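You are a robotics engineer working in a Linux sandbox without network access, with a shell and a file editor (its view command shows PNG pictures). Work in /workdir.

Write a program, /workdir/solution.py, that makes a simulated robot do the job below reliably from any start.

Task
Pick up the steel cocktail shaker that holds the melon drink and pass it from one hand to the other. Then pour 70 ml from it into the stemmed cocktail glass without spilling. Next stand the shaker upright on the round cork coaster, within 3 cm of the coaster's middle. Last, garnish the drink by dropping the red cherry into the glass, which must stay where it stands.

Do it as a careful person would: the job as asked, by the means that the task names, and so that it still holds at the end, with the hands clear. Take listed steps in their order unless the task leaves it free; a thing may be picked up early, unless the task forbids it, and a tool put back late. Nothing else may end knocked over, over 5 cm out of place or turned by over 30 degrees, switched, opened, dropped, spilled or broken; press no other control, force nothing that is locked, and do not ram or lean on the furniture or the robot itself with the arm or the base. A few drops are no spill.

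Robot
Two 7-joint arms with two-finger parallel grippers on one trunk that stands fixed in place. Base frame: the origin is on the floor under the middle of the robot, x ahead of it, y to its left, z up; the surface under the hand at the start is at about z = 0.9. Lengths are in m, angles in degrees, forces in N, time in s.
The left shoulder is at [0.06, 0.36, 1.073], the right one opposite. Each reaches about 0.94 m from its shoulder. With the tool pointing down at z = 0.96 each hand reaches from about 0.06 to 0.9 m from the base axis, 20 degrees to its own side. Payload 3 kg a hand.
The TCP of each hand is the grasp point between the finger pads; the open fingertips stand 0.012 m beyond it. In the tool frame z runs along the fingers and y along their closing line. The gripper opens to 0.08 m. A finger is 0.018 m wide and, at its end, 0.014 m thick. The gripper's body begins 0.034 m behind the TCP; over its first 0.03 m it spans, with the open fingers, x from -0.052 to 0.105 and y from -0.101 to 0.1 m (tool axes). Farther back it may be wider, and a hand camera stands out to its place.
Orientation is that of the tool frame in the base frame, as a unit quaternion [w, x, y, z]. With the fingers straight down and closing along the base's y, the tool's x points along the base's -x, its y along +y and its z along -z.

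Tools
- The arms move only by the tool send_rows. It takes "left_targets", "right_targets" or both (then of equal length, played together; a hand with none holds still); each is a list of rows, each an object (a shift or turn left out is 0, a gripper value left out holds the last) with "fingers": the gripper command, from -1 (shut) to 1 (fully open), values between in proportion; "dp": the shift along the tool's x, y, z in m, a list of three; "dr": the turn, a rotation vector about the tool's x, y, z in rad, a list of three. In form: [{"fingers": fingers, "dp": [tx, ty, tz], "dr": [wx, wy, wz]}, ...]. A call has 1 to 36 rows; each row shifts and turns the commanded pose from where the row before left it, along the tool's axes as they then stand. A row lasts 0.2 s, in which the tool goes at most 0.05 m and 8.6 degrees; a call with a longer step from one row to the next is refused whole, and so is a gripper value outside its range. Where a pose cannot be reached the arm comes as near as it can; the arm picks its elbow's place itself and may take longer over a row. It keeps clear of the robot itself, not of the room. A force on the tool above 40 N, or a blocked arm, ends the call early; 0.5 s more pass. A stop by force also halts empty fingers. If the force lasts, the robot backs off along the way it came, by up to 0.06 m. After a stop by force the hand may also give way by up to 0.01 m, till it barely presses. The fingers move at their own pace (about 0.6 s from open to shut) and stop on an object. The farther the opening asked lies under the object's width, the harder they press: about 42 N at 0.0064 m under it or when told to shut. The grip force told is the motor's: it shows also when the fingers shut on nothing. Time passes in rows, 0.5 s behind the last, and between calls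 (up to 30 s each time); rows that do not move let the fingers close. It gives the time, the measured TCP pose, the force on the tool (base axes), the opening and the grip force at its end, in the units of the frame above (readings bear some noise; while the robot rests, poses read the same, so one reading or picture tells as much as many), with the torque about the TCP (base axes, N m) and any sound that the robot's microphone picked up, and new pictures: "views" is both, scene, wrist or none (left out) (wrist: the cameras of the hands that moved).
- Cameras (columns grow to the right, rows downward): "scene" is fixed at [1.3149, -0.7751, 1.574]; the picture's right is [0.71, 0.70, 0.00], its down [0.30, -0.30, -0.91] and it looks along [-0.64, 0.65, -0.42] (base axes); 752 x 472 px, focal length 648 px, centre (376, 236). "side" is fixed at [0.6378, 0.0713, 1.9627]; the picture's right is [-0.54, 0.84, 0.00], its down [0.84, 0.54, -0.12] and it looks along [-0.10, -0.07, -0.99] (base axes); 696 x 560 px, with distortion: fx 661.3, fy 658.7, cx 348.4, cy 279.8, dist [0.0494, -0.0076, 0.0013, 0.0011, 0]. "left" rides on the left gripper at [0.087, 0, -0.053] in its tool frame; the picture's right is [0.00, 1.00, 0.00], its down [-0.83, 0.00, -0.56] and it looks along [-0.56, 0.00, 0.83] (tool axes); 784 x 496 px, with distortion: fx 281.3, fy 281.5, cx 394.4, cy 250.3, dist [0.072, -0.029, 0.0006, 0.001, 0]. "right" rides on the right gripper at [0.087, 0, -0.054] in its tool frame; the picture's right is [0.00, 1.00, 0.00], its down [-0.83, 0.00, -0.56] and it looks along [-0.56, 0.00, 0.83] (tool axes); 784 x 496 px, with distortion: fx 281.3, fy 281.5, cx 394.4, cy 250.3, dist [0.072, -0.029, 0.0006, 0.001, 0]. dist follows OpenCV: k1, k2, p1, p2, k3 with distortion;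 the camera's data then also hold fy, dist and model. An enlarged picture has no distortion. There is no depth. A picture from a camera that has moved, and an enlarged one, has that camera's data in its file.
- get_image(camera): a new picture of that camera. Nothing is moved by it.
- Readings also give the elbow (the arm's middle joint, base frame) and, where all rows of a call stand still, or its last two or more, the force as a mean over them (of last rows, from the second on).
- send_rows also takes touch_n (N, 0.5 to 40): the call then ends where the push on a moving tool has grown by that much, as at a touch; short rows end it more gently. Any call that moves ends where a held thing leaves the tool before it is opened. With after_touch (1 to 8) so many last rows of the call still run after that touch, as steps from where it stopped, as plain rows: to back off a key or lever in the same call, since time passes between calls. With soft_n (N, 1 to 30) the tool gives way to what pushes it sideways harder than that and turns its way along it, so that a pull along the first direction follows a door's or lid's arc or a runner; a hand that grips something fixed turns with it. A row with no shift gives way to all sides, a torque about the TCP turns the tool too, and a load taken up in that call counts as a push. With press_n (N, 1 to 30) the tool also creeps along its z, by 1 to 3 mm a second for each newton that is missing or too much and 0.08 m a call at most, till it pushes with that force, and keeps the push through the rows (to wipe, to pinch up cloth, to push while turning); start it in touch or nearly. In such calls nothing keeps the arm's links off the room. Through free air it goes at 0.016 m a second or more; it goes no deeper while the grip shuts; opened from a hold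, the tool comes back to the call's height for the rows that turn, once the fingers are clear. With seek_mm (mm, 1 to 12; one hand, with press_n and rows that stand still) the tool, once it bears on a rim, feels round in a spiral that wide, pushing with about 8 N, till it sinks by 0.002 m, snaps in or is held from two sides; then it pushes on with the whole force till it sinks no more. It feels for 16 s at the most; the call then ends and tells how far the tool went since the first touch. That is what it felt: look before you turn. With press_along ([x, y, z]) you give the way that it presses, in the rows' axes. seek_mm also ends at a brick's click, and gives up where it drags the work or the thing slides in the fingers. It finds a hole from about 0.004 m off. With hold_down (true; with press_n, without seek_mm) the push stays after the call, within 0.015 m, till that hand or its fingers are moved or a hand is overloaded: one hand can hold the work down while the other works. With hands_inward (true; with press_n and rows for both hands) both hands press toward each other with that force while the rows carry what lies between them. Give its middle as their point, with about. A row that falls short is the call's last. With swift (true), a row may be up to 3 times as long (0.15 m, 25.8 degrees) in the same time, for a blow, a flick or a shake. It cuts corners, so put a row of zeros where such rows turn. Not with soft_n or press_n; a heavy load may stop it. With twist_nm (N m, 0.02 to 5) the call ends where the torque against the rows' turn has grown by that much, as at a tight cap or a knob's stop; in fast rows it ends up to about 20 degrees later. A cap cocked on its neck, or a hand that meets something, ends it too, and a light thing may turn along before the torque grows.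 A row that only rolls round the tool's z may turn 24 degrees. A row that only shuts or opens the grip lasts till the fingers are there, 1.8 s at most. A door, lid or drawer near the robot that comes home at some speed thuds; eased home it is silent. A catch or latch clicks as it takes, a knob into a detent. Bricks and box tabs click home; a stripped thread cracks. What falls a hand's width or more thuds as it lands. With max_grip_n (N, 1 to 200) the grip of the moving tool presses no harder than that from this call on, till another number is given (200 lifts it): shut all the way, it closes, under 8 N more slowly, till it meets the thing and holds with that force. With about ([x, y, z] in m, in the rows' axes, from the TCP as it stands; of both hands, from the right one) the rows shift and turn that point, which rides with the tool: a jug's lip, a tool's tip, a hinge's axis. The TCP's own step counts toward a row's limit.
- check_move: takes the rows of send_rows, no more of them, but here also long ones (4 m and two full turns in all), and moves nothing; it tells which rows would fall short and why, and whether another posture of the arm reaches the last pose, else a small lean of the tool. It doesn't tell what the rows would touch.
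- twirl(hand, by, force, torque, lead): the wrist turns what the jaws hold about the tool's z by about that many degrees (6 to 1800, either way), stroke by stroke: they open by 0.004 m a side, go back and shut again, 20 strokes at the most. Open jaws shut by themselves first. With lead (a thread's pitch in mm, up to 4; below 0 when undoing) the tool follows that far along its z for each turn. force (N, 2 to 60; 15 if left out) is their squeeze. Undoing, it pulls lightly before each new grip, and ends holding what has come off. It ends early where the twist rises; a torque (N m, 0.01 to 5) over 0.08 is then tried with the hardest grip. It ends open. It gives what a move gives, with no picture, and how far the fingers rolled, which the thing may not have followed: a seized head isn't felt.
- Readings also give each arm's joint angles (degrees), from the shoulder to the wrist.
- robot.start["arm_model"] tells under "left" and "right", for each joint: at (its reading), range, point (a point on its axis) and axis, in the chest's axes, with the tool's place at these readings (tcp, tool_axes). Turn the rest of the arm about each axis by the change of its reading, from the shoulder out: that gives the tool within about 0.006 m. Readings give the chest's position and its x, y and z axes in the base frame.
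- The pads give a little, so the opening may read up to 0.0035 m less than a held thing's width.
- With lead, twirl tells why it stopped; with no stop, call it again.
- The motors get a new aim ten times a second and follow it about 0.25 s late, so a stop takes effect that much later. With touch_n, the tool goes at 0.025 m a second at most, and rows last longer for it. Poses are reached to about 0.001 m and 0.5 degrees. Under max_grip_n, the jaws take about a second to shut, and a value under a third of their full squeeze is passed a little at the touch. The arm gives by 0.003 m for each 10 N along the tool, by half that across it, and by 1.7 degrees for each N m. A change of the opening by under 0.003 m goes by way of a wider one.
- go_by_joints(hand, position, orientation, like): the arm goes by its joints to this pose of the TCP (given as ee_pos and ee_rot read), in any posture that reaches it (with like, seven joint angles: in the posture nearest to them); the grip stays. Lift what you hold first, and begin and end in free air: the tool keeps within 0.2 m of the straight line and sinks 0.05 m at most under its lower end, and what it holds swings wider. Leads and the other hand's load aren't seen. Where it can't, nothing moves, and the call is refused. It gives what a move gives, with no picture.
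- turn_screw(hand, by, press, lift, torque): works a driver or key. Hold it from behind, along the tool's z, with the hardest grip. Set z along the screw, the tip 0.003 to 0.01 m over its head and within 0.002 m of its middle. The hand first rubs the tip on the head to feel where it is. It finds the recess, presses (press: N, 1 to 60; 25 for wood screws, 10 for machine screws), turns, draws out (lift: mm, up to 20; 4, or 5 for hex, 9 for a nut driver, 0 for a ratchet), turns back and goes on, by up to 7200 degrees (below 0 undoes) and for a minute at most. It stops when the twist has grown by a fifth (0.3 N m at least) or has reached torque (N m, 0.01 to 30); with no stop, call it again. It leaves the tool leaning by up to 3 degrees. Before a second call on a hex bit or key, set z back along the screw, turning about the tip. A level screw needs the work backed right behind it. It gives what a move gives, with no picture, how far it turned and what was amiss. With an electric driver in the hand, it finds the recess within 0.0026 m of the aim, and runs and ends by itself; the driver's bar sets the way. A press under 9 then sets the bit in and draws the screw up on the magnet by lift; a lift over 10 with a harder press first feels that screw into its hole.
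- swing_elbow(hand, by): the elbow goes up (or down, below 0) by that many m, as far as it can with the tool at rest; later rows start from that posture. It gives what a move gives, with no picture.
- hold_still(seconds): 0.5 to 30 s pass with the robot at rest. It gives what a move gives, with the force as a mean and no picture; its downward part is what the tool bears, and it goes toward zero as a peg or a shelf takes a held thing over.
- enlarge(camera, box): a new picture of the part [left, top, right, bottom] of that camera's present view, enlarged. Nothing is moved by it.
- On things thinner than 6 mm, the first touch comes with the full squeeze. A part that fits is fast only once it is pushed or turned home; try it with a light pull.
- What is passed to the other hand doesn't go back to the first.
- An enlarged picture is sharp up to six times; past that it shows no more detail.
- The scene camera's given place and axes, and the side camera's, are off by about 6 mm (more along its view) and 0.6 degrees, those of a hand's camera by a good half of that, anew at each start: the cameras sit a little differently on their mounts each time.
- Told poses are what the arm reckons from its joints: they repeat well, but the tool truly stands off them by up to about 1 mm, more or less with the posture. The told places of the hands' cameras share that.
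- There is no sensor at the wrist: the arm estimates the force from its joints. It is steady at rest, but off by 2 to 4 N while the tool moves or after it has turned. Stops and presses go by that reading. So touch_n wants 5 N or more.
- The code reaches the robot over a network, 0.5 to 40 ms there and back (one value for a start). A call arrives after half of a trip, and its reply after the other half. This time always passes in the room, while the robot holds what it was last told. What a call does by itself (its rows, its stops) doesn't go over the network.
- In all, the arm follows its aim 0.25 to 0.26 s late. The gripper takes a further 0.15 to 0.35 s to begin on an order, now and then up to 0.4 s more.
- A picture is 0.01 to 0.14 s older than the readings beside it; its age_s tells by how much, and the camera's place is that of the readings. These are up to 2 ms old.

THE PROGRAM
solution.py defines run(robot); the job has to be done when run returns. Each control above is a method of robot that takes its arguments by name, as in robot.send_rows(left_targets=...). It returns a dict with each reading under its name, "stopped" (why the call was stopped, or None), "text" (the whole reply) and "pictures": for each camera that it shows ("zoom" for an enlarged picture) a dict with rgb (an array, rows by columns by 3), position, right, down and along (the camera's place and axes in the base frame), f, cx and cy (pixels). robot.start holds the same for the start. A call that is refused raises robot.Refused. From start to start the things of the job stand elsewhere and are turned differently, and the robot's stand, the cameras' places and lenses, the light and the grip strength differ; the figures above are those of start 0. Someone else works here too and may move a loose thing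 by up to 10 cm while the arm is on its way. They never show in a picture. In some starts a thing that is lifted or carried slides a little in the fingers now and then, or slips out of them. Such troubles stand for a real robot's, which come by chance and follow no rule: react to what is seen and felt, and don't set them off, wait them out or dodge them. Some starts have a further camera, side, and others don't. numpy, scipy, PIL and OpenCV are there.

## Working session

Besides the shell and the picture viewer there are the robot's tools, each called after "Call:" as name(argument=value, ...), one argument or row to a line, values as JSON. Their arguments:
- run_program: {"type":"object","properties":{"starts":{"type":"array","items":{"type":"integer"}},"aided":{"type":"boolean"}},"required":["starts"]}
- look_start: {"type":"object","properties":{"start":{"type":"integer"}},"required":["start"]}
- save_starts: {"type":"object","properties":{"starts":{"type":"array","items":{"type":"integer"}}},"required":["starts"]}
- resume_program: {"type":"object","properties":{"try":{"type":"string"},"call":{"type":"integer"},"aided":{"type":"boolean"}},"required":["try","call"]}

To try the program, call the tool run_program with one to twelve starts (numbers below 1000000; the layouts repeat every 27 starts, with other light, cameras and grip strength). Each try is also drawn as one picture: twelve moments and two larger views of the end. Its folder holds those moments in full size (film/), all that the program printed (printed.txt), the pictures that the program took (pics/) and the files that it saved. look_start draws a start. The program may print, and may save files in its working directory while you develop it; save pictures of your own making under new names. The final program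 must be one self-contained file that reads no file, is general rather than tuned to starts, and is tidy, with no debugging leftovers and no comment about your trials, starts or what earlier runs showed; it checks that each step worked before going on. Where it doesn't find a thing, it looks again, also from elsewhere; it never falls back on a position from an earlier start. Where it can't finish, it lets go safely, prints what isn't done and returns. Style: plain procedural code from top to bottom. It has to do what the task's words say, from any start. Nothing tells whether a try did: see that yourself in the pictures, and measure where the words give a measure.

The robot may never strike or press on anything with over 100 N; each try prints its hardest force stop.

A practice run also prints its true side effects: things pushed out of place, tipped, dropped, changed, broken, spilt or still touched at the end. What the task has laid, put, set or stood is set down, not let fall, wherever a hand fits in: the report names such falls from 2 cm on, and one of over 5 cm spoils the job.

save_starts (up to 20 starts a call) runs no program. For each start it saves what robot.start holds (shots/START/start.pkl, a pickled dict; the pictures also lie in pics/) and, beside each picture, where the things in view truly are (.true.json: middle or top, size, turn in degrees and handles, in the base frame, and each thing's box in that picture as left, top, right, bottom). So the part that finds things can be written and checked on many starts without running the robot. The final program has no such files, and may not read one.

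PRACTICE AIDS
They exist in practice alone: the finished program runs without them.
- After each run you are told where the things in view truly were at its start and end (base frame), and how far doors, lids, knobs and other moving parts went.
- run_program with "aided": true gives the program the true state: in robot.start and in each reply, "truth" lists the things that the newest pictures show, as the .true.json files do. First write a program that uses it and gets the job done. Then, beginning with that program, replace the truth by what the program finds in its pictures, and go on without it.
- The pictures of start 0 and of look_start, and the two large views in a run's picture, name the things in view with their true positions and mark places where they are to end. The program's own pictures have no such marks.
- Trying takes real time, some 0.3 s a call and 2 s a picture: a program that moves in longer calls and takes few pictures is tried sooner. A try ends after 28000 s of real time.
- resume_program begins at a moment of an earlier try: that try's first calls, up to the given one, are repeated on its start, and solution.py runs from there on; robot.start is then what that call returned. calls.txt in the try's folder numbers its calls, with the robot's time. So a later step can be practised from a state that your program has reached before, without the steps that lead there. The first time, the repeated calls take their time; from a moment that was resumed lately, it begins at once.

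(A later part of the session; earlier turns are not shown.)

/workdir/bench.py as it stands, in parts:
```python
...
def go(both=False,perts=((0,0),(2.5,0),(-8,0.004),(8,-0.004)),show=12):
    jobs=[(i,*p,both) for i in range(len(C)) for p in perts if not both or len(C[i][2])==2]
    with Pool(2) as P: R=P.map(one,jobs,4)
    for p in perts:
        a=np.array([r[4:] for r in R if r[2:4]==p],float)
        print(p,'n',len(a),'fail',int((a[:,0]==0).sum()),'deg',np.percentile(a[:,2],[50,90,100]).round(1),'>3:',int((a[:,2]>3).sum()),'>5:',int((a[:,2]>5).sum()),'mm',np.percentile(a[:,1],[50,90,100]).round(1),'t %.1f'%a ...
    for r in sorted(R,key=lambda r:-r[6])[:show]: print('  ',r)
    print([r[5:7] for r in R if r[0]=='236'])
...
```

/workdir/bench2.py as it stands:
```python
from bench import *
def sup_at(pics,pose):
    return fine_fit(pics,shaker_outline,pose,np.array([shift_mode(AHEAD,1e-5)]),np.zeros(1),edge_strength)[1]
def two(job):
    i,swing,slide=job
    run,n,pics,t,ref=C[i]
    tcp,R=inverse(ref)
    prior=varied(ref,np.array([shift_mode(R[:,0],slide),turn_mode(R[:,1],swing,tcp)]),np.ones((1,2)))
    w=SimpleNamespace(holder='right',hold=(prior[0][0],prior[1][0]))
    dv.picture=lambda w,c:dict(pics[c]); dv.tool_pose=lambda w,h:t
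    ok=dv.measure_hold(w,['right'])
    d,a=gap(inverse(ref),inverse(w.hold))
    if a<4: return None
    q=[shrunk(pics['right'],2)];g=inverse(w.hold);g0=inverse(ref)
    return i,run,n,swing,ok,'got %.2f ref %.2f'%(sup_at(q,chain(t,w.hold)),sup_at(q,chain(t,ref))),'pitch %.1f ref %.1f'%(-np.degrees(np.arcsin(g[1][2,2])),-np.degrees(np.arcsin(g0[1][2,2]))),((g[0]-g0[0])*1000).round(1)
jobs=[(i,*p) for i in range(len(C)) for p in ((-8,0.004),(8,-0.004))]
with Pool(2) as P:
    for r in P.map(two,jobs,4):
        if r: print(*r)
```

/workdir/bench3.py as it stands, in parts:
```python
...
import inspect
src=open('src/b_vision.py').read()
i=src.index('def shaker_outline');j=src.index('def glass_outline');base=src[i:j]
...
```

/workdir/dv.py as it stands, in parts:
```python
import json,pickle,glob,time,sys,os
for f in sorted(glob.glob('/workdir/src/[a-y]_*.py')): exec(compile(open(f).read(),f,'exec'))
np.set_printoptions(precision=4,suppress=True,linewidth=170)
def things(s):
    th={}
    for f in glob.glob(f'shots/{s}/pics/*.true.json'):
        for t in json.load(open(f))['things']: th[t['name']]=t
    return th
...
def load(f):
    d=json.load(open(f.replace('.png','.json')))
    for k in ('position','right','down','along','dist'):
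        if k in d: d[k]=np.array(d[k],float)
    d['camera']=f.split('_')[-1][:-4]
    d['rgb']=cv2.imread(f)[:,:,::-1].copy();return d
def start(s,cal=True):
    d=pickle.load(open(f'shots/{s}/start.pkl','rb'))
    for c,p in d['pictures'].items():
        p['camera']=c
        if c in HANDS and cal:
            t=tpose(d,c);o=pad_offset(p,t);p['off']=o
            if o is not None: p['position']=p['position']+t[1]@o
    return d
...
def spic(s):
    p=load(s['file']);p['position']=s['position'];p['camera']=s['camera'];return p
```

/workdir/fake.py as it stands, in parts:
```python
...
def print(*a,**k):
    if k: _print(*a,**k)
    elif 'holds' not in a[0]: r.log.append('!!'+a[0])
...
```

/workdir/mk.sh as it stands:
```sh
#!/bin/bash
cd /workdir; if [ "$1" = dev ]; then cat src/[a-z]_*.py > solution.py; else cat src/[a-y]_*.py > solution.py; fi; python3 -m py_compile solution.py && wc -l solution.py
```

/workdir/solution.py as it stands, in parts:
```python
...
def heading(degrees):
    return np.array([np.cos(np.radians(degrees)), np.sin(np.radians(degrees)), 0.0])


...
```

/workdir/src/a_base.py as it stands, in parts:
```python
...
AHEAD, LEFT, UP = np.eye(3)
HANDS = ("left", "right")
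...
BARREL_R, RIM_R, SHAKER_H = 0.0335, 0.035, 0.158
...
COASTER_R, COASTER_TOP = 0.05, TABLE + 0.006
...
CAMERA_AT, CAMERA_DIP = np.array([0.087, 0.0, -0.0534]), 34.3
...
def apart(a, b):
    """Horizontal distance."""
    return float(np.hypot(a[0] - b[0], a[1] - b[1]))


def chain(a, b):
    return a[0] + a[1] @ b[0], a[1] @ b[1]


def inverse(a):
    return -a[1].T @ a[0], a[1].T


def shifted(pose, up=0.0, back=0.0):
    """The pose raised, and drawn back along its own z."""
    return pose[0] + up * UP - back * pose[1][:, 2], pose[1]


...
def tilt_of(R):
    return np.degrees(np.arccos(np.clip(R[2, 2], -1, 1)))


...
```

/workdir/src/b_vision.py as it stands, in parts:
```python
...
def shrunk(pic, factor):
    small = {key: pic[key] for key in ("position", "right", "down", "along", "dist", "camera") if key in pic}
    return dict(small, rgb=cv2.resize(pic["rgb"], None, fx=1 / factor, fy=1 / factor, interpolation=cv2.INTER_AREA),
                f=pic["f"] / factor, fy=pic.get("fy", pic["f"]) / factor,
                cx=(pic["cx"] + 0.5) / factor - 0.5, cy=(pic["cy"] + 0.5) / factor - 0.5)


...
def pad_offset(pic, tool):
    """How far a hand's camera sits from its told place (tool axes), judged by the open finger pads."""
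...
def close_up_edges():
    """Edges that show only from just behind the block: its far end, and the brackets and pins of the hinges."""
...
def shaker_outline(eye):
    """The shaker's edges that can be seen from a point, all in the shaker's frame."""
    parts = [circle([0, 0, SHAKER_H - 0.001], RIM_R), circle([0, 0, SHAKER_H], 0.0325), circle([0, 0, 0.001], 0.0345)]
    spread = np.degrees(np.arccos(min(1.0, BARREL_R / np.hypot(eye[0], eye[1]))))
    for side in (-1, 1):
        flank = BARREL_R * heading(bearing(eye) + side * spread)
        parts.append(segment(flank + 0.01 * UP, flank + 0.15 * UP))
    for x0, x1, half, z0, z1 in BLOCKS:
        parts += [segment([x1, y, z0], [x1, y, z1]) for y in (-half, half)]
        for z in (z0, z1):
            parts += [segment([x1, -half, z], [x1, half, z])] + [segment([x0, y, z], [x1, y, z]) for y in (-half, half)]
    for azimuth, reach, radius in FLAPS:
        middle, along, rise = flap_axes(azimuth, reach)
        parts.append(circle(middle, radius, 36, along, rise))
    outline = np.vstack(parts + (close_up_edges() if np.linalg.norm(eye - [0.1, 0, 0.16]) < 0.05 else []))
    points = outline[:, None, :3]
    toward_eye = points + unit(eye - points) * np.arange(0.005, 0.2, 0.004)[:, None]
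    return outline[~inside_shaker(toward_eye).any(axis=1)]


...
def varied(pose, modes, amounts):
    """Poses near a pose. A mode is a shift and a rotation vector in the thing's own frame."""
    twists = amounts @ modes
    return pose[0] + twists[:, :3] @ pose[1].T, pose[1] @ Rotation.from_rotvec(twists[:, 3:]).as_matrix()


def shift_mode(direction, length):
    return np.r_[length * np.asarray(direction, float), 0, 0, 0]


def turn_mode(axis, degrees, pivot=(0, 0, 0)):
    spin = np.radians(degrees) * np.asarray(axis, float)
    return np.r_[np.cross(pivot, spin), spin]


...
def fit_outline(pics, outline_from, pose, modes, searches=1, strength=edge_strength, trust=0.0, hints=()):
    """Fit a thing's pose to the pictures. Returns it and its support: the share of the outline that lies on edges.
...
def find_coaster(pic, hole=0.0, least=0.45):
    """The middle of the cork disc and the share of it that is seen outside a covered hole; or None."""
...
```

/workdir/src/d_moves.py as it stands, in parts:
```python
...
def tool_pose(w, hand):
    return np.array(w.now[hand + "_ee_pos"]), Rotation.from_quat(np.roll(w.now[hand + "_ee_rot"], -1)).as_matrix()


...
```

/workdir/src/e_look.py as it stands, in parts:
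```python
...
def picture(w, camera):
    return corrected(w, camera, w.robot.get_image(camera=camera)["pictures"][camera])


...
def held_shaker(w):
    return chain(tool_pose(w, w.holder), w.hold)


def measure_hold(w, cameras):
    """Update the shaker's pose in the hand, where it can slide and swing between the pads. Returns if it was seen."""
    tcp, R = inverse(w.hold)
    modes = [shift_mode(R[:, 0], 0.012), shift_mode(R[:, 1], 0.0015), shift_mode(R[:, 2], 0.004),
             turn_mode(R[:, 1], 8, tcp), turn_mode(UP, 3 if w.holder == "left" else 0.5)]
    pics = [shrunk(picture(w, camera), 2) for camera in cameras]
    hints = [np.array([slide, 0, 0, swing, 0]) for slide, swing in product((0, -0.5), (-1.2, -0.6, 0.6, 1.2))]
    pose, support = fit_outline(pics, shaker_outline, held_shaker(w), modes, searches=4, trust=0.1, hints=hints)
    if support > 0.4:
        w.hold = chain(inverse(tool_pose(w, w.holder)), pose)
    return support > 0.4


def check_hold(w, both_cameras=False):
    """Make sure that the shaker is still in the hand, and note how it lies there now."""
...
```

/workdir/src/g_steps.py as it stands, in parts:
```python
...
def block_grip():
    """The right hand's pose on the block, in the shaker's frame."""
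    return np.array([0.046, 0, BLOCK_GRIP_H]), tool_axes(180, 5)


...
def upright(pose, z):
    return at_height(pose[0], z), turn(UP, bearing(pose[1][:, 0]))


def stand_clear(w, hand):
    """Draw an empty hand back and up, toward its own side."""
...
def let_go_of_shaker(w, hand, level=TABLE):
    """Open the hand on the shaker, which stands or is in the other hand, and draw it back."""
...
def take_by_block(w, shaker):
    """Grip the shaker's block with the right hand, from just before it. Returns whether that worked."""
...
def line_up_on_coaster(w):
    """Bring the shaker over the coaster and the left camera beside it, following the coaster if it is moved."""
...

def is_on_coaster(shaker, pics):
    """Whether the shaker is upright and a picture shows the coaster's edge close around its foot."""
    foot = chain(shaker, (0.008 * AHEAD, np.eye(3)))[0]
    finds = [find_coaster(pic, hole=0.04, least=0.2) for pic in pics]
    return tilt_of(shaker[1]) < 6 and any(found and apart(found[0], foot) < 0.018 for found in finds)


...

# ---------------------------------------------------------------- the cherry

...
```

View /workdir/tmp/o.png

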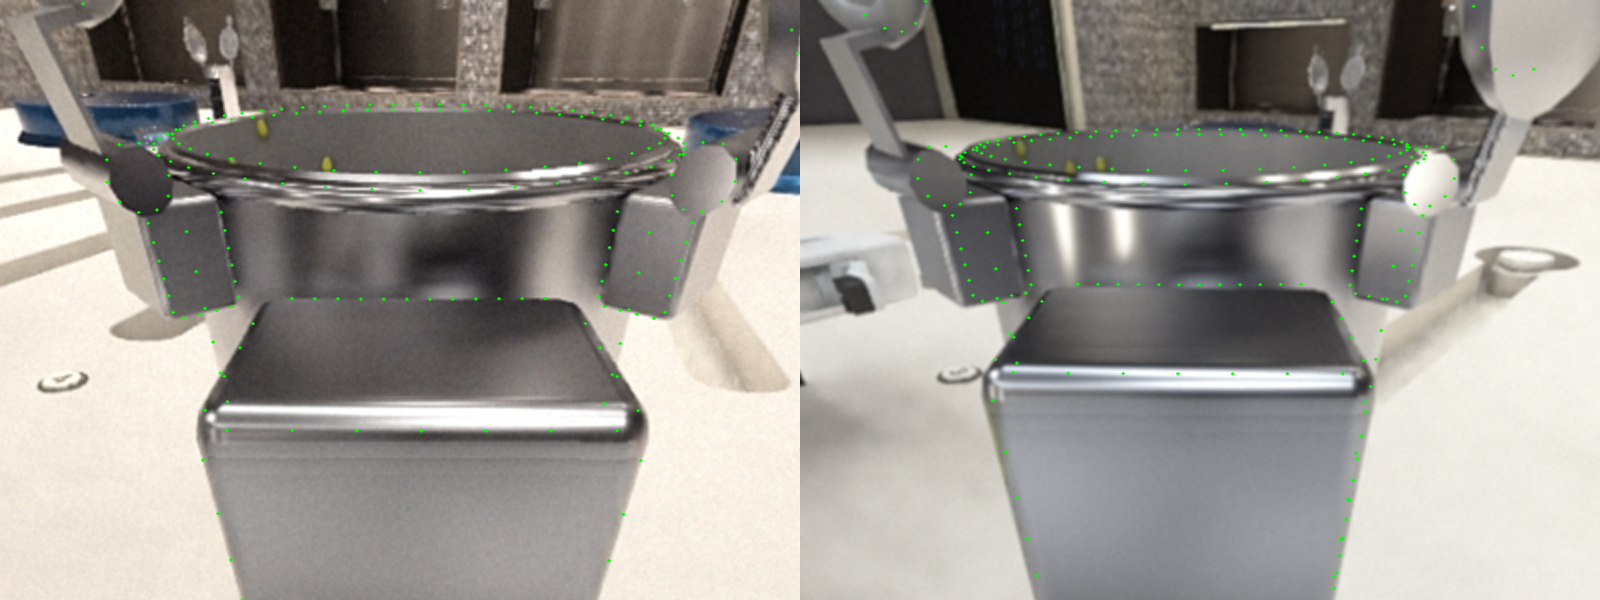

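```bash
cd /workdir && python3 - <<'EOF'
f='src/b_vision.py';s=open(f).read()
s=s.replace('''    outline = np.vstack(parts + (close_up_edges() if np.linalg.norm(eye - [0.1, 0, 0.16]) < 0.05 else []))
''','''    if eye[0] > 0.04 and np.linalg.norm(eye - SHAKER_H * UP) < 0.15:
        parts += close_up_edges()
    outline = np.vstack(parts)
''')
open(f,'w').write(s)
EOF
export OMP_NUM_THREADS=1; python3 bench2.py | sed 's/np.float64//g'; python3 - <<'EOF' | sed 's/np.float64//g'
from bench import *
go(both=True,show=8)
print([ (c[0][-3:],c[1],round(float(np.linalg.norm(c[2]['left']['position']-chain(c[3],c[4])[0]-0.08*UP)),2)) for c in C if len(c[2])==2])
EOF
```

```text
4 022_start136 28 8 False got 0.12 ref 0.47 pitch 14.4 ref 6.4 [-0.6 -0.   4.7]
15 022_start138 115 8 True got 0.45 ref 0.47 pitch -1.9 ref 4.9 [-5.8 -0.2  0. ]
32 023_start143 26 8 True got 0.51 ref 0.54 pitch -1.6 ref 4.9 [-6.  -0.3 -0.6]
60 023_start163 26 8 False got 0.02 ref 0.52 pitch 13.1 ref 5.1 [-0.5 -0.   4.7]
101 030_start221 130 8 True got 0.45 ref 0.53 pitch -11.2 ref -6.8 [-0.2 -0.4 11.7]
(0, 0) n 14 fail 4 deg [0.  0.6 0.8] >3: 0 >5: 0 mm [0.1 0.6 1.2] t 1.9
(2.5, 0) n 14 fail 4 deg [0.2 2.5 2.5] >3: 0 >5: 0 mm [0.1 0.6 1.2] t 1.9
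(-8, 0.004) n 14 fail 5 deg [0.6 8.  8. ] >3: 5 >5: 5 mm [0.6 3.3 3.3] t 1.9
(8, -0.004) n 14 fail 4 deg [0.2 8.  8. ] >3: 5 >5: 4 mm [0.3 4.7 4.7] t 1.9
   ('023_start164', 125, -8, 0.004, False, (3.3), (8.0), 1.7)
   ('023_start164', 125, 8, -0.004, False, (4.7), (8.0), 1.6)
   ('032_start108', 144, -8, 0.004, False, (3.3), (8.0), 2.2)
   ('032_start108', 144, 8, -0.004, False, (4.7), (8.0), 1.9)
   ('032_start130', 144, -8, 0.004, False, (3.3), (8.0), 2.0)
   ('236', 137, -8, 0.004, False, (3.3), (8.0), 1.8)
   ('236', 137, 8, -0.004, False, (4.7), (8.0), 1.7)
   ('236', 143, -8, 0.004, False, (3.3), (8.0), 1.9)
[((0.0), (0.0)), ((0.1), (2.5)), ((3.3), (8.0)), ((4.7), (8.0)), ((0.0), (0.0)), ((0.1), (2.5)), ((3.3), (8.0)), ((4.7), (8.0))]
[('164', 125, 0.26), ('171', 143, 0.27), ('177', 142, 0.26), ('180', 138, 0.36), ('186', 138, 0.22), ('221', 130, 0.26), ('108', 139, 0.35), ('108', 144, 0.36), ('110', 143, 0.33), ('113', 142, 0.25), ('119', 137, 0.35), ('130', 144, 0.42), ('236', 137, 0.45), ('236', 143, 0.48)]
```

```bash
cd /workdir && python3 - <<'EOF'
f='src/e_look.py';s=open(f).read()
s=s.replace('''    pics = [shrunk(picture(w, camera), 2) for camera in cameras]
''','''    pics = [shaker_picture(w, camera, held_shaker(w)) for camera in cameras]
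''')
s=s.replace('''def measure_hold(w, cameras):''','''def shaker_picture(w, camera, shaker):
    """A new picture, halved in size if the camera is near the shaker."""
    pic = picture(w, camera)
    return shrunk(pic, 2) if np.linalg.norm(pic["position"] - shaker[0]) < 0.33 else pic


def measure_hold(w, cameras):''')
open(f,'w').write(s)
EOF
cat > bench4.py <<'EOF'
from bench import *
D=[]
for run,n,cams,ss in B:
    if len(cams)==2: D.append((run,n,ss))
def two(i):
    run,n,ss=D[i];s=ss[-1];pics={q['camera']:spic(q) for q in ss};t=s['truth']['right cocktail shaker']
    dv.picture=lambda w,c:dict(pics[c]); dv.tool_pose=lambda w,h:s['tools'][h]
    out=[]
    for swing,slide in ((0,0),(8,0.004),(-8,0.004)):
        tcp,R=inverse(s['hold'])
        prior=varied(s['hold'],np.array([shift_mode(R[:,0],slide),turn_mode(R[:,1],swing,tcp)]),np.ones((1,2)))
        w=SimpleNamespace(holder='right',hold=(prior[0][0],prior[1][0]))
        keep={}
        def fo(*a,**k):
            keep['r']=FO(*a,**k);return keep['r']
        dv.fit_outline=fo
        t0=time.time();dv.measure_hold(w,HANDS);p,sup=keep['r']
        out.append([sup,np.linalg.norm(p[0]+p[1]@[0.016,0,0.079]-t['centre'])*1000,tilt_of(p[1])-t['tilt'],time.time()-t0])
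    return run,n,np.linalg.norm(pics['left']['position']-p[0]),np.array(out)
FO=dv.fit_outline
with Pool(2) as P: R=P.map(two,range(len(D)),4)
A=np.array([r[3] for r in R]);print(len(R),'sup',np.percentile(A[...,0],[0,5,20,50]).round(2),'mm',np.percentile(A[...,1],[50,90,100]).round(1),'tilt',np.percentile(abs(A[...,2]),[50,90,100]).round(1),'t',A[...,3].mean())
for r in R:
    a=r[3]
    if a[:,0].min()<0.42 or a[:,1].max()>5 or abs(a[:,2]).max()>3: print(r[0],r[1],'%.2f'%r[2],a[:,0].round(2),a[:,1].round(1),a[:,2].round(1))
EOF
export OMP_NUM_THREADS=1; time python3 bench4.py
```

```text
94 sup [0.31 0.48 0.52 0.56] mm [1.6 2.6 7.1] tilt [0.6 1.1 4.3] t 2.0612830185721105
022_start142 119 0.27 [0.55 0.62 0.62] [4.4 1.7 1.7] [-4.3 -1.1 -1. ]
023_start164 125 0.28 [0.39 0.4  0.39] [2.1 2.  2.1] [0.1 0.1 0.1]
030_start221 33 0.31 [0.41 0.41 0.31] [3.1 3.1 3. ] [2.6 2.7 2. ]
031_start221 41 0.33 [0.49 0.49 0.49] [6.1 6.  6.2] [-0.8 -0.8 -0.7]
031_start221 123 0.28 [0.51 0.51 0.51] [6.1 6.  6. ] [-0.6 -0.6 -0.5]
031_start221 128 0.29 [0.46 0.46 0.47] [6.4 6.3 7.1] [0.6 0.5 3.4]
032_start119 137 0.38 [0.51 0.51 0.41] [0.7 0.7 1.2] [-0.2 -0.2  3.4]
032_start123 137 0.28 [0.48 0.54 0.54] [5.4 2.6 2.6] [-2.  -0.   0.1]
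real	4m54.976s
user	8m49.358s
sys	0m26.579s
```

```bash
cd /workdir && python3 - <<'EOF'
f='src/e_look.py';s=open(f).read()
s=s.replace('''searches=4, trust=0.1, hints=hints)
    if support > 0.4:
        w.hold = chain(inverse(tool_pose(w, w.holder)), pose)
    return support > 0.4
''','''searches=4, trust=0.05, hints=hints)
    seen = support > (0.4 if len(cameras) == 1 else 0.35)
    if seen:
        w.hold = chain(inverse(tool_pose(w, w.holder)), pose)
    return seen
''')
open(f,'w').write(s)
EOF
diff -r src src_bak4 | head -80; export OMP_NUM_THREADS=1; (timeout 560 python3 t_hall.py 22 | sed 's/np.float64//g' | cut -c1-170)
```

```text
diff -r src/b_vision.py src_bak4/b_vision.py
105c105
< def segment(a, b, step=0.005):
---
> def segment(a, b):
107c107
<     n = int(np.linalg.norm(b - a) / step)
---
>     n = int(np.linalg.norm(b - a) / 0.005)
129,140d128
< def close_up_edges():
<     """Edges that show only from just behind the block: its far end, and the brackets and pins of the hinges."""
<     parts = [segment([0.0295, -0.016, 0.145], [0.0295, 0.016, 0.145], 0.0025)]
<     for azimuth, _, _ in FLAPS:
<         out, aside = heading(azimuth), 0.006 * heading(azimuth - 90 * np.sign(azimuth))
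<         corners = [aside + reach * out + z * UP
<                    for reach, z in ((0.0335, 0.154), (0.0335, 0.143), (0.0415, 0.143), (0.0415, 0.154))]
<         parts += [segment(a, b, 0.0018) for a, b in zip(corners, corners[1:])]
<         parts.append(circle(aside + 0.0412 * out + 0.157 * UP, 0.003, 10, out, UP))
<     return parts
< 
< 
155,156d142
<     if eye[0] > 0.04 and np.linalg.norm(eye - SHAKER_H * UP) < 0.15:
<         parts += close_up_edges()
diff -r src/e_look.py src_bak4/e_look.py
145,150d144
< def shaker_picture(w, camera, shaker):
<     """A new picture, halved in size if the camera is near the shaker."""
<     pic = picture(w, camera)
<     return shrunk(pic, 2) if np.linalg.norm(pic["position"] - shaker[0]) < 0.33 else pic
< 
< 
156c150
<     pics = [shaker_picture(w, camera, held_shaker(w)) for camera in cameras]
---
>     pics = [shrunk(picture(w, camera), 2) for camera in cameras]
158,160c152,153
<     pose, support = fit_outline(pics, shaker_outline, held_shaker(w), modes, searches=4, trust=0.05, hints=hints)
<     seen = support > (0.4 if len(cameras) == 1 else 0.35)
<     if seen:
---
>     pose, support = fit_outline(pics, shaker_outline, held_shaker(w), modes, searches=4, trust=0.1, hints=hints)
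>     if support > 0.4:
162c155
<     return seen
---
>     return support > 0.4
504 [ 1.5  2.8 10.2 21.8] time 1.370373577352554
('023_start162', 25, ['left'], True, (5.321459721515021), (5.148175852343204), 0.9095816612243652)
('023_start162', 37, ['left'], True, (7.039753587687058), (5.69597166601146), 1.2083289623260498)
('023_start163', 11, ['left'], True, (6.279063998108565), (4.329837503117871), 1.0579493045806885)
('030_start221', 34, ['right'], False, (21.797792027187977), (-9.806736133407572), 1.1368112564086914)
('031_start221', 41, ['left', 'right'], True, (6.100751854521625), (-0.8256627684814859), 2.327723503112793)
('031_start221', 43, ['right'], True, (7.078159969983639), (-0.20189758557071968), 1.2106459140777588)
('031_start221', 81, ['right'], True, (6.154470970056013), (-0.08969759549721346), 1.3196237087249756)
('031_start221', 96, ['right'], True, (7.262362613513659), (-0.4875095025183356), 1.1367640495300293)
('031_start221', 123, ['left', 'right'], True, (6.061061883450404), (-0.5603642914278142), 2.0671207904815674)
('032_start108', 12, ['left'], True, (9.314449803577096), (-0.01324750787978246), 1.024834156036377)
('032_start108', 13, ['left'], True, (9.530823671489125), (0.19900087406436384), 0.9430270195007324)
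('032_start108', 33, ['left'], True, (8.116505906361478), (-0.3452550625386559), 0.9093017578125)
('032_start108', 34, ['left'], True, (9.337400897206129), (-0.18832233218462324), 0.9374575614929199)
('032_start108', 39, ['left'], True, (8.092137024237916), (-4.507915603467001), 0.9824728965759277)
('032_start108', 42, ['left', 'right'], True, (9.18411555401663), (-2.9120407117475438), 2.1625473499298096)
('032_start119', 31, ['left'], True, (8.204627290182724), (-0.46981535759120874), 1.0936520099639893)
('032_start119', 32, ['left'], True, (11.396345719659074), (-1.9625141318361345), 1.1913528442382812)
('032_start119', 37, ['left'], True, (10.044008760193318), (-2.467483440888588), 1.143887996673584)
('032_start123', 12, ['left'], True, (13.886075251239703), (-1.3221538187361261), 1.084876298904419)
('032_start123', 13, ['left'], True, (13.813766645584465), (-0.8041138738440097), 0.9915025234222412)
('032_start130', 12, ['left'], True, (10.528630322439032), (2.2751347297933844), 1.0723109245300293)
('032_start130', 13, ['left'], True, (10.194466313549938), (1.9514263507384086), 1.1814191341400146)
```

```bash
cd /workdir && sed -i "s#glob.glob('/workdir/src/\[a-y\]_\*.py')#glob.glob('/workdir/'+os.environ.get('SRC','src')+'/[a-y]_*.py')#" dv.py && head -2 dv.py && export OMP_NUM_THREADS=1; (SRC=src_bak4 timeout 560 python3 t_hall.py 22 | sed 's/np.float64//g' | cut -c1-90)
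```

```text
import json,pickle,glob,time,sys,os
for f in sorted(glob.glob('/workdir/'+os.environ.get('SRC','src')+'/[a-y]_*.py')): exec(compile(open(f).read(),f,'exec'))
504 [ 1.5  2.7 10.5 21.8] time 1.2598243450361586
('030_start221', 33, ['left', 'right'], False, (21.797792027187977), (-9.806736133407572),
('030_start221', 34, ['right'], True, (19.17745681523262), (-8.717311102300357), 1.1551761
('031_start221', 43, ['right'], True, (6.8091615422240865), (-0.2953248394807346), 1.32179
('031_start221', 96, ['right'], True, (6.608770928705719), (-0.8042717144014802), 0.946390
('032_start108', 12, ['left'], True, (9.314449803577096), (-0.01324750787978246), 1.094919
('032_start108', 13, ['left'], True, (9.530823671489125), (0.19900087406436384), 0.9073393
('032_start108', 33, ['left'], True, (8.116505906361478), (-0.3452550625386559), 0.8960876
('032_start108', 34, ['left'], True, (9.337400897206129), (-0.18832233218462324), 1.010231
('032_start108', 39, ['left'], True, (8.092137024237916), (-4.507915603467001), 1.05046677
('032_start108', 42, ['left', 'right'], True, (9.18411555401663), (-2.9120407117475438), 2
('032_start108', 144, ['left', 'right'], False, (1.576641110357226), (0.8944940658276029),
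('032_start119', 31, ['left'], True, (8.204627290182724), (-0.46981535759120874), 1.036261
('032_start119', 32, ['left'], True, (11.396345719659074), (-1.9625141318361345), 1.040228
('032_start119', 37, ['left'], True, (10.044008760193318), (-2.467483440888588), 1.0854246
('032_start123', 12, ['left'], True, (13.886075251239703), (-1.3221538187361261), 0.989238
('032_start123', 13, ['left'], True, (13.813766645584465), (-0.8041138738440097), 1.119719
('032_start130', 12, ['left'], True, (10.528630322439032), (2.2751347297933844), 0.9802815
('032_start130', 13, ['left'], True, (10.194466313549938), (1.9514263507384086), 0.9994659
```

```bash
cd /workdir && python3 - <<'EOF'
f='src/e_look.py';s=open(f).read()
s=s.replace('''    pose, support = fit_outline(pics, shaker_outline, held_shaker(w), modes, searches=4, trust=0.05, hints=hints)
''','''    pose, support = fit_outline(pics, shaker_outline, held_shaker(w), modes, 4, trust=0.1 / len(pics), hints=hints)
''').replace("0.4 if len(cameras) == 1","0.4 if len(pics) == 1")
open(f,'w').write(s)
EOF
grep -n "def find_coaster" -A32 src/b_vision.py; cat > t_stay.py <<'EOF'
from dv import *
from multiprocessing import Pool
def tool_of(p):
    R=np.c_[p['right'],p['down'],p['along']]@np.array([[0,1,0],[-np.cos(np.radians(34.3)),0,-np.sin(np.radians(34.3))],[-np.sin(np.radians(34.3)),0,np.cos(np.radians(34.3))]])
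    R=Rotation.from_matrix(R).as_matrix()
    return p['position']-R@CAMERA_AT,R
def one(r):
    fs=sorted(glob.glob(f'{r}/pics/*.png'));offs={}
    for f in fs[:4]:
        p=load(f)
        if p['camera'] in HANDS:
            o=pad_offset(p,tool_of(p));offs[p['camera']]=np.zeros(3) if o is None else o
    def L(f):
        p=load(f);t=tool_of(p);p['position']=p['position']+t[1]@offs[p['camera']];return p,t
    for k in range(len(fs)-1,0,-1):
        if fs[k].endswith('right.png') and fs[k-1].endswith('left.png'):
            p,t=L(fs[k])
            if t[0][2]<1.02 and abs(t[1][2,2])<0.3: break
    prior=upright(chain(shifted(t,back=-0.075),inverse(block_grip())),COASTER_TOP)
    pics=[L(fs[k-1])[0],p]
    modes = [shift_mode(AHEAD, 0.005), shift_mode(LEFT, 0.005), turn_mode(UP, 5)]
    small=[shrunk(q,2) if np.linalg.norm(q['position']-prior[0])<0.33 else q for q in pics]
    pose,sup=fit_outline(small,shaker_outline,prior,modes,searches=2,trust=0.1)
    foot=chain(pose,(0.008*AHEAD,np.eye(3)))[0]
    fc=[find_coaster(q,hole=0.04,least=0.2) for q in pics]
    return r[5:],'sup %.2f'%sup,'mid',(pose[0]+pose[1]@[0.016,0,0])[:2].round(3),[f and '%.0f(%.2f)'%(apart(f[0],foot)*1000,f[1]) for f in fc]
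with Pool(2) as P:
    for r in P.map(one,sorted(glob.glob('runs/03[45]_*'))): print(*r)
EOF
export OMP_NUM_THREADS=1; python3 t_stay.py
```

```text
318:def find_coaster(pic, hole=0.0, least=0.45):
319-    """The middle of the cork disc and the share of it that is seen outside a covered hole; or None."""
320-    grid = table_grid(COASTER_TOP - 0.001, 0.002)
321-    red, green, blue = np.moveaxis(cv2.GaussianBlur(colours(pic), (0, 0), 1.0), -1, 0)
322-    cork = (red > 0.3) & (blue < 0.72 * red) & (green < 0.9 * red) & (green > 0.5 * red) & (blue < green)
323-    cork = sample(cork.astype(np.float32), project(pic, grid))
324-    radius = np.hypot(*np.mgrid[-32:33, -32:33]) * 0.002
325-    disc = np.clip((COASTER_R - radius) / 0.002 + 0.5, 0, 1)
326-    kernel = (disc * (radius >= hole) - 1.5 * (1 - disc) * (radius < 0.064)) / (disc * (radius >= hole)).sum()
327-    score = cv2.filter2D(cork, -1, kernel.astype(np.float32), borderType=cv2.BORDER_CONSTANT)
328-    share = float(score.max())
329-    if share < least:
330-        return None
331-    return at_height(grid[score > share - 0.02].mean(axis=0), COASTER_TOP), share
332-
333-
334-def red_patches(pic):
335-    """Middle and area of each patch of deep red."""
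336-    red, green, blue = np.moveaxis(colours(pic), -1, 0)
337-    mask = (red > 0.12) & (np.maximum(green, blue) < 0.55 * red) & (green < blue + 0.15 * red)
338-    mask = cv2.morphologyEx(mask.astype(np.uint8), cv2.MORPH_CLOSE, np.ones((3, 3), np.uint8))
339-    hulls = map(cv2.convexHull, cv2.findContours(mask, cv2.RETR_EXTERNAL, cv2.CHAIN_APPROX_NONE)[0])
340-    moments = [cv2.moments(hull) for hull in hulls]
341-    return [(np.array([m["m10"], m["m01"]]) / m["m00"], m["m00"]) for m in moments if m["m00"] > 12]
342-
343-
344-def ball_area(pic, point):
345-    """The area in pixels that a cherry at this point would cover."""
346-    line = unit(point - pic["position"])
347-    u = unit(np.cross(line, pic["right"]))
348-    return cv2.contourArea(project(pic, circle(point, CHERRY_R, 16, u, np.cross(line, u))[:, :3]).astype(np.float32))
349-
350-
034_start224 sup 0.59 mid [ 0.73  -0.426] ['3(0.26)', '7(0.40)']
034_start225 sup 0.65 mid [ 0.641 -0.259] ['1(0.35)', '4(0.43)']
034_start226 sup 0.58 mid [ 0.671 -0.214] ['3(0.41)', '3(0.41)']
034_start227 sup 0.57 mid [ 0.719 -0.129] ['1(0.46)', '5(0.44)']
034_start228 sup 0.53 mid [ 0.6   -0.308] ['2(0.43)', '5(0.41)']
034_start229 sup 0.63 mid [0.682 0.068] ['1(0.48)', '4(0.43)']
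034_start230 sup 0.54 mid [ 0.6  -0.11] ['1(0.43)', '5(0.41)']
034_start231 sup 0.49 mid [0.598 0.016] ['3(0.53)', '2(0.42)']
034_start232 sup 0.58 mid [ 0.692 -0.16 ] ['3(0.32)', '4(0.42)']
034_start233 sup 0.54 mid [ 0.663 -0.113] ['3(0.37)', '9(0.46)']
034_start234 sup 0.54 mid [0.743 0.006] ['4(0.45)', '2(0.43)']
034_start235 sup 0.62 mid [ 0.786 -0.246] ['3(0.33)', '5(0.42)']
035_start236 sup 0.51 mid [ 0.788 -0.241] ['24(0.39)', '27(0.63)']
035_start237 sup 0.58 mid [ 0.674 -0.07 ] ['1(0.41)', '8(0.44)']
035_start238 sup 0.54 mid [ 0.715 -0.223] ['1(0.27)', '5(0.40)']
035_start239 sup 0.59 mid [ 0.732 -0.35 ] ['1(0.35)', '4(0.41)']
035_start240 sup 0.57 mid [ 0.64  -0.035] ['0(0.50)', '6(0.44)']
035_start241 sup 0.51 mid [ 0.622 -0.055] ['3(0.37)', '7(0.42)']
035_start242 sup 0.61 mid [ 0.664 -0.193] ['3(0.30)', '5(0.40)']
035_start243 sup 0.61 mid [ 0.631 -0.175] ['2(0.36)', '6(0.42)']
035_start244 sup 0.49 mid [ 0.578 -0.233] ['2(0.56)', '2(0.43)']
035_start245 sup 0.59 mid [ 0.844 -0.189] ['1(0.36)', '4(0.41)']
035_start246 sup 0.64 mid [ 0.686 -0.378] ['0(0.35)', '2(0.42)']
035_start247 sup 0.58 mid [ 0.683 -0.059] ['3(0.42)', '4(0.42)']
```

```bash
cd /workdir && python3 - <<'EOF'
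f='src/e_look.py';s=open(f).read()
s=s.replace('''def shaker_picture(w, camera, shaker):
    """A new picture, halved in size if the camera is near the shaker."""
    pic = picture(w, camera)
    return shrunk(pic, 2) if np.linalg.norm(pic["position"] - shaker[0]) < 0.33 else pic
''','''def halved_if_near(pic, pose):
    return shrunk(pic, 2) if np.linalg.norm(pic["position"] - pose[0]) < 0.33 else pic
''')
s=s.replace("[shaker_picture(w, camera, held_shaker(w)) for camera in cameras]","[halved_if_near(picture(w, camera), held_shaker(w)) for camera in cameras]")
open(f,'w').write(s)
f='src/g_steps.py';s=open(f).read()
i=s.index('def is_on_coaster');j=s.index('# ---------------------------------------------------------------- the cherry')
s=s[:i]+'''def miss_of_coaster(shaker, pics):
    """How far the upright shaker's foot is from the middle of the coaster seen around it; infinite if none is."""
    foot = chain(shaker, (0.008 * AHEAD, np.eye(3)))[0]
    finds = [find_coaster(pic, hole=0.04, least=0.2) for pic in pics]
    return min((apart(found[0], foot) for found in finds if found and tilt_of(shaker[1]) < 6), default=np.inf)


def miss_after_letting_go(w):
    """Note where the hands' cameras show the shaker standing. Returns by how much it misses the coaster's middle."""
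    pics = [picture(w, hand) for hand in HANDS]
    modes = [shift_mode(AHEAD, 0.008), shift_mode(LEFT, 0.008), turn_mode(UP, 5)]
    sized = [halved_if_near(pic, w.things["shaker"]) for pic in pics]
    pose, support = fit_outline(sized, shaker_outline, w.things["shaker"], modes, searches=3, trust=0.05)
    if support < 0.3:
        return np.inf
    w.things["shaker"] = pose
    return miss_of_coaster(pose, pics)


def leave_on_coaster(w):
    """On the coaster's edge the shaker would topple, so look at its foot before letting go. Returns the miss."""
    for _ in range(4):
        line_up_on_coaster(w)
        touch_down(w, w.things["coaster"][0])
        check_hold(w, both_cameras=True)
        if miss_of_coaster(held_shaker(w), [picture(w, camera) for camera in w.cameras]) < 0.018:
            break
    let_go_of_shaker(w, "right", COASTER_TOP)
    return miss_after_letting_go(w)


def stand_shaker_on_coaster(w):
    """If the shaker settles away from the middle when it is let go, take it up and stand it down again."""
    miss = leave_on_coaster(w)
    for _ in range(2):
        if 0.014 < miss < np.inf and take_by_block(w, w.things["shaker"]):
            miss = leave_on_coaster(w)
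    if miss > 0.02:
        print("Not done: the shaker is not seen standing at the coaster's middle.")
    for hand in HANDS:
        stand_clear(w, hand)


'''+s[j:]
open(f,'w').write(s)
EOF
./mk.sh dev && cat >> solution.py <<'EOF'

# forced test: the first set-down is made 22 mm off and taken for good
_td, _moc = touch_down, miss_of_coaster
FORCE = {"n": 0}
def touch_down(w, place):
    FORCE["n"] += 1
    a = (w.robot.start["left_ee_pos"][0] * 1e5) % 360
    _td(w, place + (0.02 * heading(a) if FORCE["n"] == 1 else 0))
def miss_of_coaster(shaker, pics):
    m = _moc(shaker, pics); print("MISS", round(m, 4), "holder", DEV["w"].holder)
    return 0 if FORCE["n"] == 1 and DEV["w"].holder else m
EOF
awk 'length>120' src/[a-y]_*.py | wc -l
```

```text
1628 solution.py
0
```

Call:
run_program(
  starts=[236,248,249,250],
  aided=true,
)

```text
start 236: the program ran to its end; ended at 262 s after 173 calls; force stops 0; side effects: none; picture: runs/038_start236/film.png
truly, at the start (base frame, m): right cocktail shaker middle [0.777, 0.122, 0.979], turned -90.0 degrees; cocktail glass middle [0.825, -0.024, 0.97], turned -34.0 degrees; coaster middle [0.772, -0.25, 0.903], turned -160.0 degrees; cocktail cherry middle [0.667, 0.074, 0.91], turned -31.0 degrees; right cocktail shaker lid middle [0.798, 0.166, 1.099], turned to 102.1 degrees (shut 0.0, open 104.0); right cocktail shaker strainer middle [0.792, 0.085, 1.105], turned to 102.0 degrees (shut 0.0, open 104.0)
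truly, at the end (base frame, m): right cocktail shaker middle [0.764, -0.253, 0.985], turned 120.0 degrees; cocktail glass middle [0.825, -0.024, 0.97], turned -35.0 degrees; coaster middle [0.773, -0.25, 0.903], turned -159.0 degrees; cocktail cherry middle [0.826, -0.024, 1.004], turned -64.0 degrees; right cocktail shaker lid middle [0.768, -0.301, 1.105], turned to 100.0 degrees (shut 0.0, open 104.0); right cocktail shaker strainer middle [0.732, -0.229, 1.111], turned to 102.7 degrees (shut 0.0, open 104.0); lime wedge middle [0.722, -0.4, 0.909], turned -90.0 degrees; lane drive switch middle [0.663, -0.75, 0.915], turned to 90.0 degrees (shut 0.0, open 90.0)
truly, parts that move: right cocktail shaker lid turns from 0 (shut) to 104 (open) degrees: 102.1 at the start, 99.3 to 103 on the way, 100 at the end; right cocktail shaker strainer turns from 0 (shut) to 104 (open) degrees: 102 at the start, 101.9 to 102.7 on the way, 102.7 at the end; third lane button slides from 0 (shut) to 3 (open) mm: -0 at the start, -0 to -0 on the way, -0 at the end; fourth lane button slides from 0 (shut) to 3 (open) mm: -0 at the start, -0 to -0 on the way, -0 at the end; second lane button slides from 0 (shut) to 3 (open) mm: -0 at the start, -0 to -0 on the way, -0 at the end; fifth lane button slides from 0 (shut) to 3 (open) mm: -0 at the start, -0 to -0 on the way, -0 at the end; lane drive switch turns from 0 (shut) to 90 (open) degrees: 90 at the start, 90 to 90 on the way, 90 at the end
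The glass holds 69 ml.
MISS 0.018 holder right
MISS 0.0166 holder None
MISS 0.0018 holder right
MISS 0.0002 holder None

start 248: the program ran to its end; ended at 255 s after 173 calls; force stops 0; side effects: none; picture: runs/038_start248/film.png
truly, at the start (base frame, m): right cocktail shaker middle [0.548, 0.464, 0.979], turned -90.0 degrees; cocktail glass middle [0.7, 0.155, 0.97], turned -103.0 degrees; coaster middle [0.616, -0.132, 0.903], turned 177.0 degrees; cocktail cherry middle [0.563, 0.3, 0.91], turned -73.0 degrees; right cocktail shaker strainer middle [0.563, 0.427, 1.105], turned to 102.0 degrees (shut 0.0, open 104.0); right cocktail shaker lid middle [0.569, 0.508, 1.099], turned to 102.1 degrees (shut 0.0, open 104.0)
truly, at the end (base frame, m): right cocktail shaker middle [0.609, -0.136, 0.985], turned 130.0 degrees; cocktail glass middle [0.7, 0.155, 0.97], turned -103.0 degrees; coaster middle [0.617, -0.132, 0.903], turned 177.0 degrees; right cocktail shaker lid middle [0.621, -0.182, 1.105], turned to 99.6 degrees (shut 0.0, open 104.0); right cocktail shaker strainer middle [0.573, -0.117, 1.111], turned to 103.0 degrees (shut 0.0, open 104.0); lime wedge middle [0.66, -0.227, 0.909], turned -90.0 degrees; third lane button middle [0.87, 0.289, 0.9], slid to -0.0 (shut 0.0, open 0.003)
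truly, parts that move: right cocktail shaker strainer turns from 0 (shut) to 104 (open) degrees: 102 at the start, 102 to 103 on the way, 103 at the end; right cocktail shaker lid turns from 0 (shut) to 104 (open) degrees: 102.1 at the start, 99 to 102.8 on the way, 99.6 at the end; second lane button slides from 0 (shut) to 3 (open) mm: -0 at the start, -0 to -0 on the way, -0 at the end; third lane button slides from 0 (shut) to 3 (open) mm: -0 at the start, -0 to -0 on the way, -0 at the end; fourth lane button slides from 0 (shut) to 3 (open) mm: -0 at the start, -0 to -0 on the way, -0 at the end; fifth lane button slides from 0 (shut) to 3 (open) mm: -0 at the start, -0 to -0 on the way, -0 at the end
The glass holds 68 ml.
MISS inf holder right
MISS 0.0229 holder None
MISS 0.003 holder right
MISS 0.002 holder None

start 249: the program ran to its end; ended at 267 s after 179 calls; force stops 0; side effects: none; picture: runs/038_start249/film.png
truly, at the start (base frame, m): right cocktail shaker middle [0.694, 0.336, 0.979], turned -90.0 degrees; cocktail glass middle [0.821, 0.101, 0.97], turned -17.0 degrees; coaster middle [0.805, -0.152, 0.903], turned 151.0 degrees; cocktail cherry middle [0.706, 0.156, 0.91], turned 73.0 degrees; right cocktail shaker strainer middle [0.709, 0.299, 1.105], turned to 102.0 degrees (shut 0.0, open 104.0); right cocktail shaker lid middle [0.715, 0.38, 1.099], turned to 102.1 degrees (shut 0.0, open 104.0)
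truly, at the end (base frame, m): right cocktail shaker middle [0.798, -0.15, 0.985], turned 130.0 degrees; cocktail glass middle [0.821, 0.101, 0.97], turned -17.0 degrees; coaster middle [0.806, -0.151, 0.903], turned 151.0 degrees; cocktail cherry middle [0.83, 0.102, 1.003], turned 151.0 degrees; right cocktail shaker lid middle [0.81, -0.197, 1.105], turned to 100.3 degrees (shut 0.0, open 104.0); right cocktail shaker strainer middle [0.762, -0.132, 1.111], turned to 102.7 degrees (shut 0.0, open 104.0); lime wedge middle [0.844, -0.35, 0.909], turned -90.0 degrees; third lane button middle [0.97, 0.239, 0.9], slid to -0.0 (shut 0.0, open 0.003); second lane button middle [0.992, 0.534, 0.9], slid to -0.0 (shut 0.0, open 0.003); fifth lane button middle [1.009, -0.346, 0.9], slid to -0.0 (shut 0.0, open 0.003)
truly, parts that move: right cocktail shaker strainer turns from 0 (shut) to 104 (open) degrees: 102 at the start, 101.9 to 102.7 on the way, 102.7 at the end; right cocktail shaker lid turns from 0 (shut) to 104 (open) degrees: 102.1 at the start, 99.7 to 103.3 on the way, 100.3 at the end; third lane button slides from 0 (shut) to 3 (open) mm: -0 at the start, -0 to -0 on the way, -0 at the end; second lane button slides from 0 (shut) to 3 (open) mm: -0 at the start, -0 to -0 on the way, -0 at the end; fourth lane button slides from 0 (shut) to 3 (open) mm: -0 at the start, -0 to -0 on the way, -0 at the end; fifth lane button slides from 0 (shut) to 3 (open) mm: -0 at the start, -0 to -0 on the way, -0 at the end; lane drive switch turns from 0 (shut) to 90 (open) degrees: 90 at the start, 90 to 90 on the way, 90 at the end
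The glass holds 69 ml.
MISS 0.0181 holder right
MISS 0.0203 holder None
MISS 0.0013 holder right
MISS 0.0022 holder None

start 250: the program ran to its end; ended at 258 s after 173 calls; force stops 0; side effects: none; picture: runs/038_start250/film.png
truly, at the start (base frame, m): right cocktail shaker middle [0.639, 0.27, 0.979], turned -90.0 degrees; cocktail glass middle [0.698, -0.025, 0.97], turned -171.0 degrees; coaster middle [0.633, -0.163, 0.903], turned 98.0 degrees; cocktail cherry middle [0.598, 0.07, 0.91], turned 136.0 degrees; right cocktail shaker strainer middle [0.654, 0.233, 1.105], turned to 102.0 degrees (shut 0.0, open 104.0); right cocktail shaker lid middle [0.66, 0.314, 1.099], turned to 102.1 degrees (shut 0.0, open 104.0)
truly, at the end (base frame, m): right cocktail shaker middle [0.624, -0.162, 0.985], turned 130.0 degrees; cocktail glass middle [0.698, -0.025, 0.97], turned -171.0 degrees; coaster middle [0.635, -0.162, 0.903], turned 98.0 degrees; right cocktail shaker lid middle [0.636, -0.208, 1.105], turned to 99.6 degrees (shut 0.0, open 104.0); right cocktail shaker strainer middle [0.587, -0.143, 1.111], turned to 103.4 degrees (shut 0.0, open 104.0); lime wedge middle [0.662, -0.3, 0.909], turned -90.0 degrees; fourth lane button middle [0.926, -0.004, 0.9], slid to -0.0 (shut 0.0, open 0.003); third lane button middle [0.92, 0.289, 0.9], slid to -0.0 (shut 0.0, open 0.003)
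truly, parts that move: right cocktail shaker strainer turns from 0 (shut) to 104 (open) degrees: 102 at the start, 102 to 103.4 on the way, 103.4 at the end; right cocktail shaker lid turns from 0 (shut) to 104 (open) degrees: 102.1 at the start, 99 to 102.8 on the way, 99.6 at the end; third lane button slides from 0 (shut) to 3 (open) mm: -0 at the start, -0 to -0 on the way, -0 at the end; fourth lane button slides from 0 (shut) to 3 (open) mm: -0 at the start, -0 to -0 on the way, -0 at the end; fifth lane button slides from 0 (shut) to 3 (open) mm: -0 at the start, -0 to -0 on the way, -0 at the end; lane drive switch turns from 0 (shut) to 90 (open) degrees: 90 at the start, 90 to 90 on the way, 90 at the end
The glass holds 70 ml.
MISS 0.0185 holder right
MISS 0.0155 holder None
MISS 0.0005 holder right
MISS 0.0006 holder None
```

```bash
cd /workdir && ./mk.sh && cp solution.py good_v4.py && md5sum solution.py && (python3 -m pyflakes solution.py 2>/dev/null || true) && grep -n -i -E "truth|debug|pickle|open\(|start [0-9]|trial" solution.py
```

```text
1542 solution.py
b37990703243fc3fcc3e19598680487a  solution.py
```

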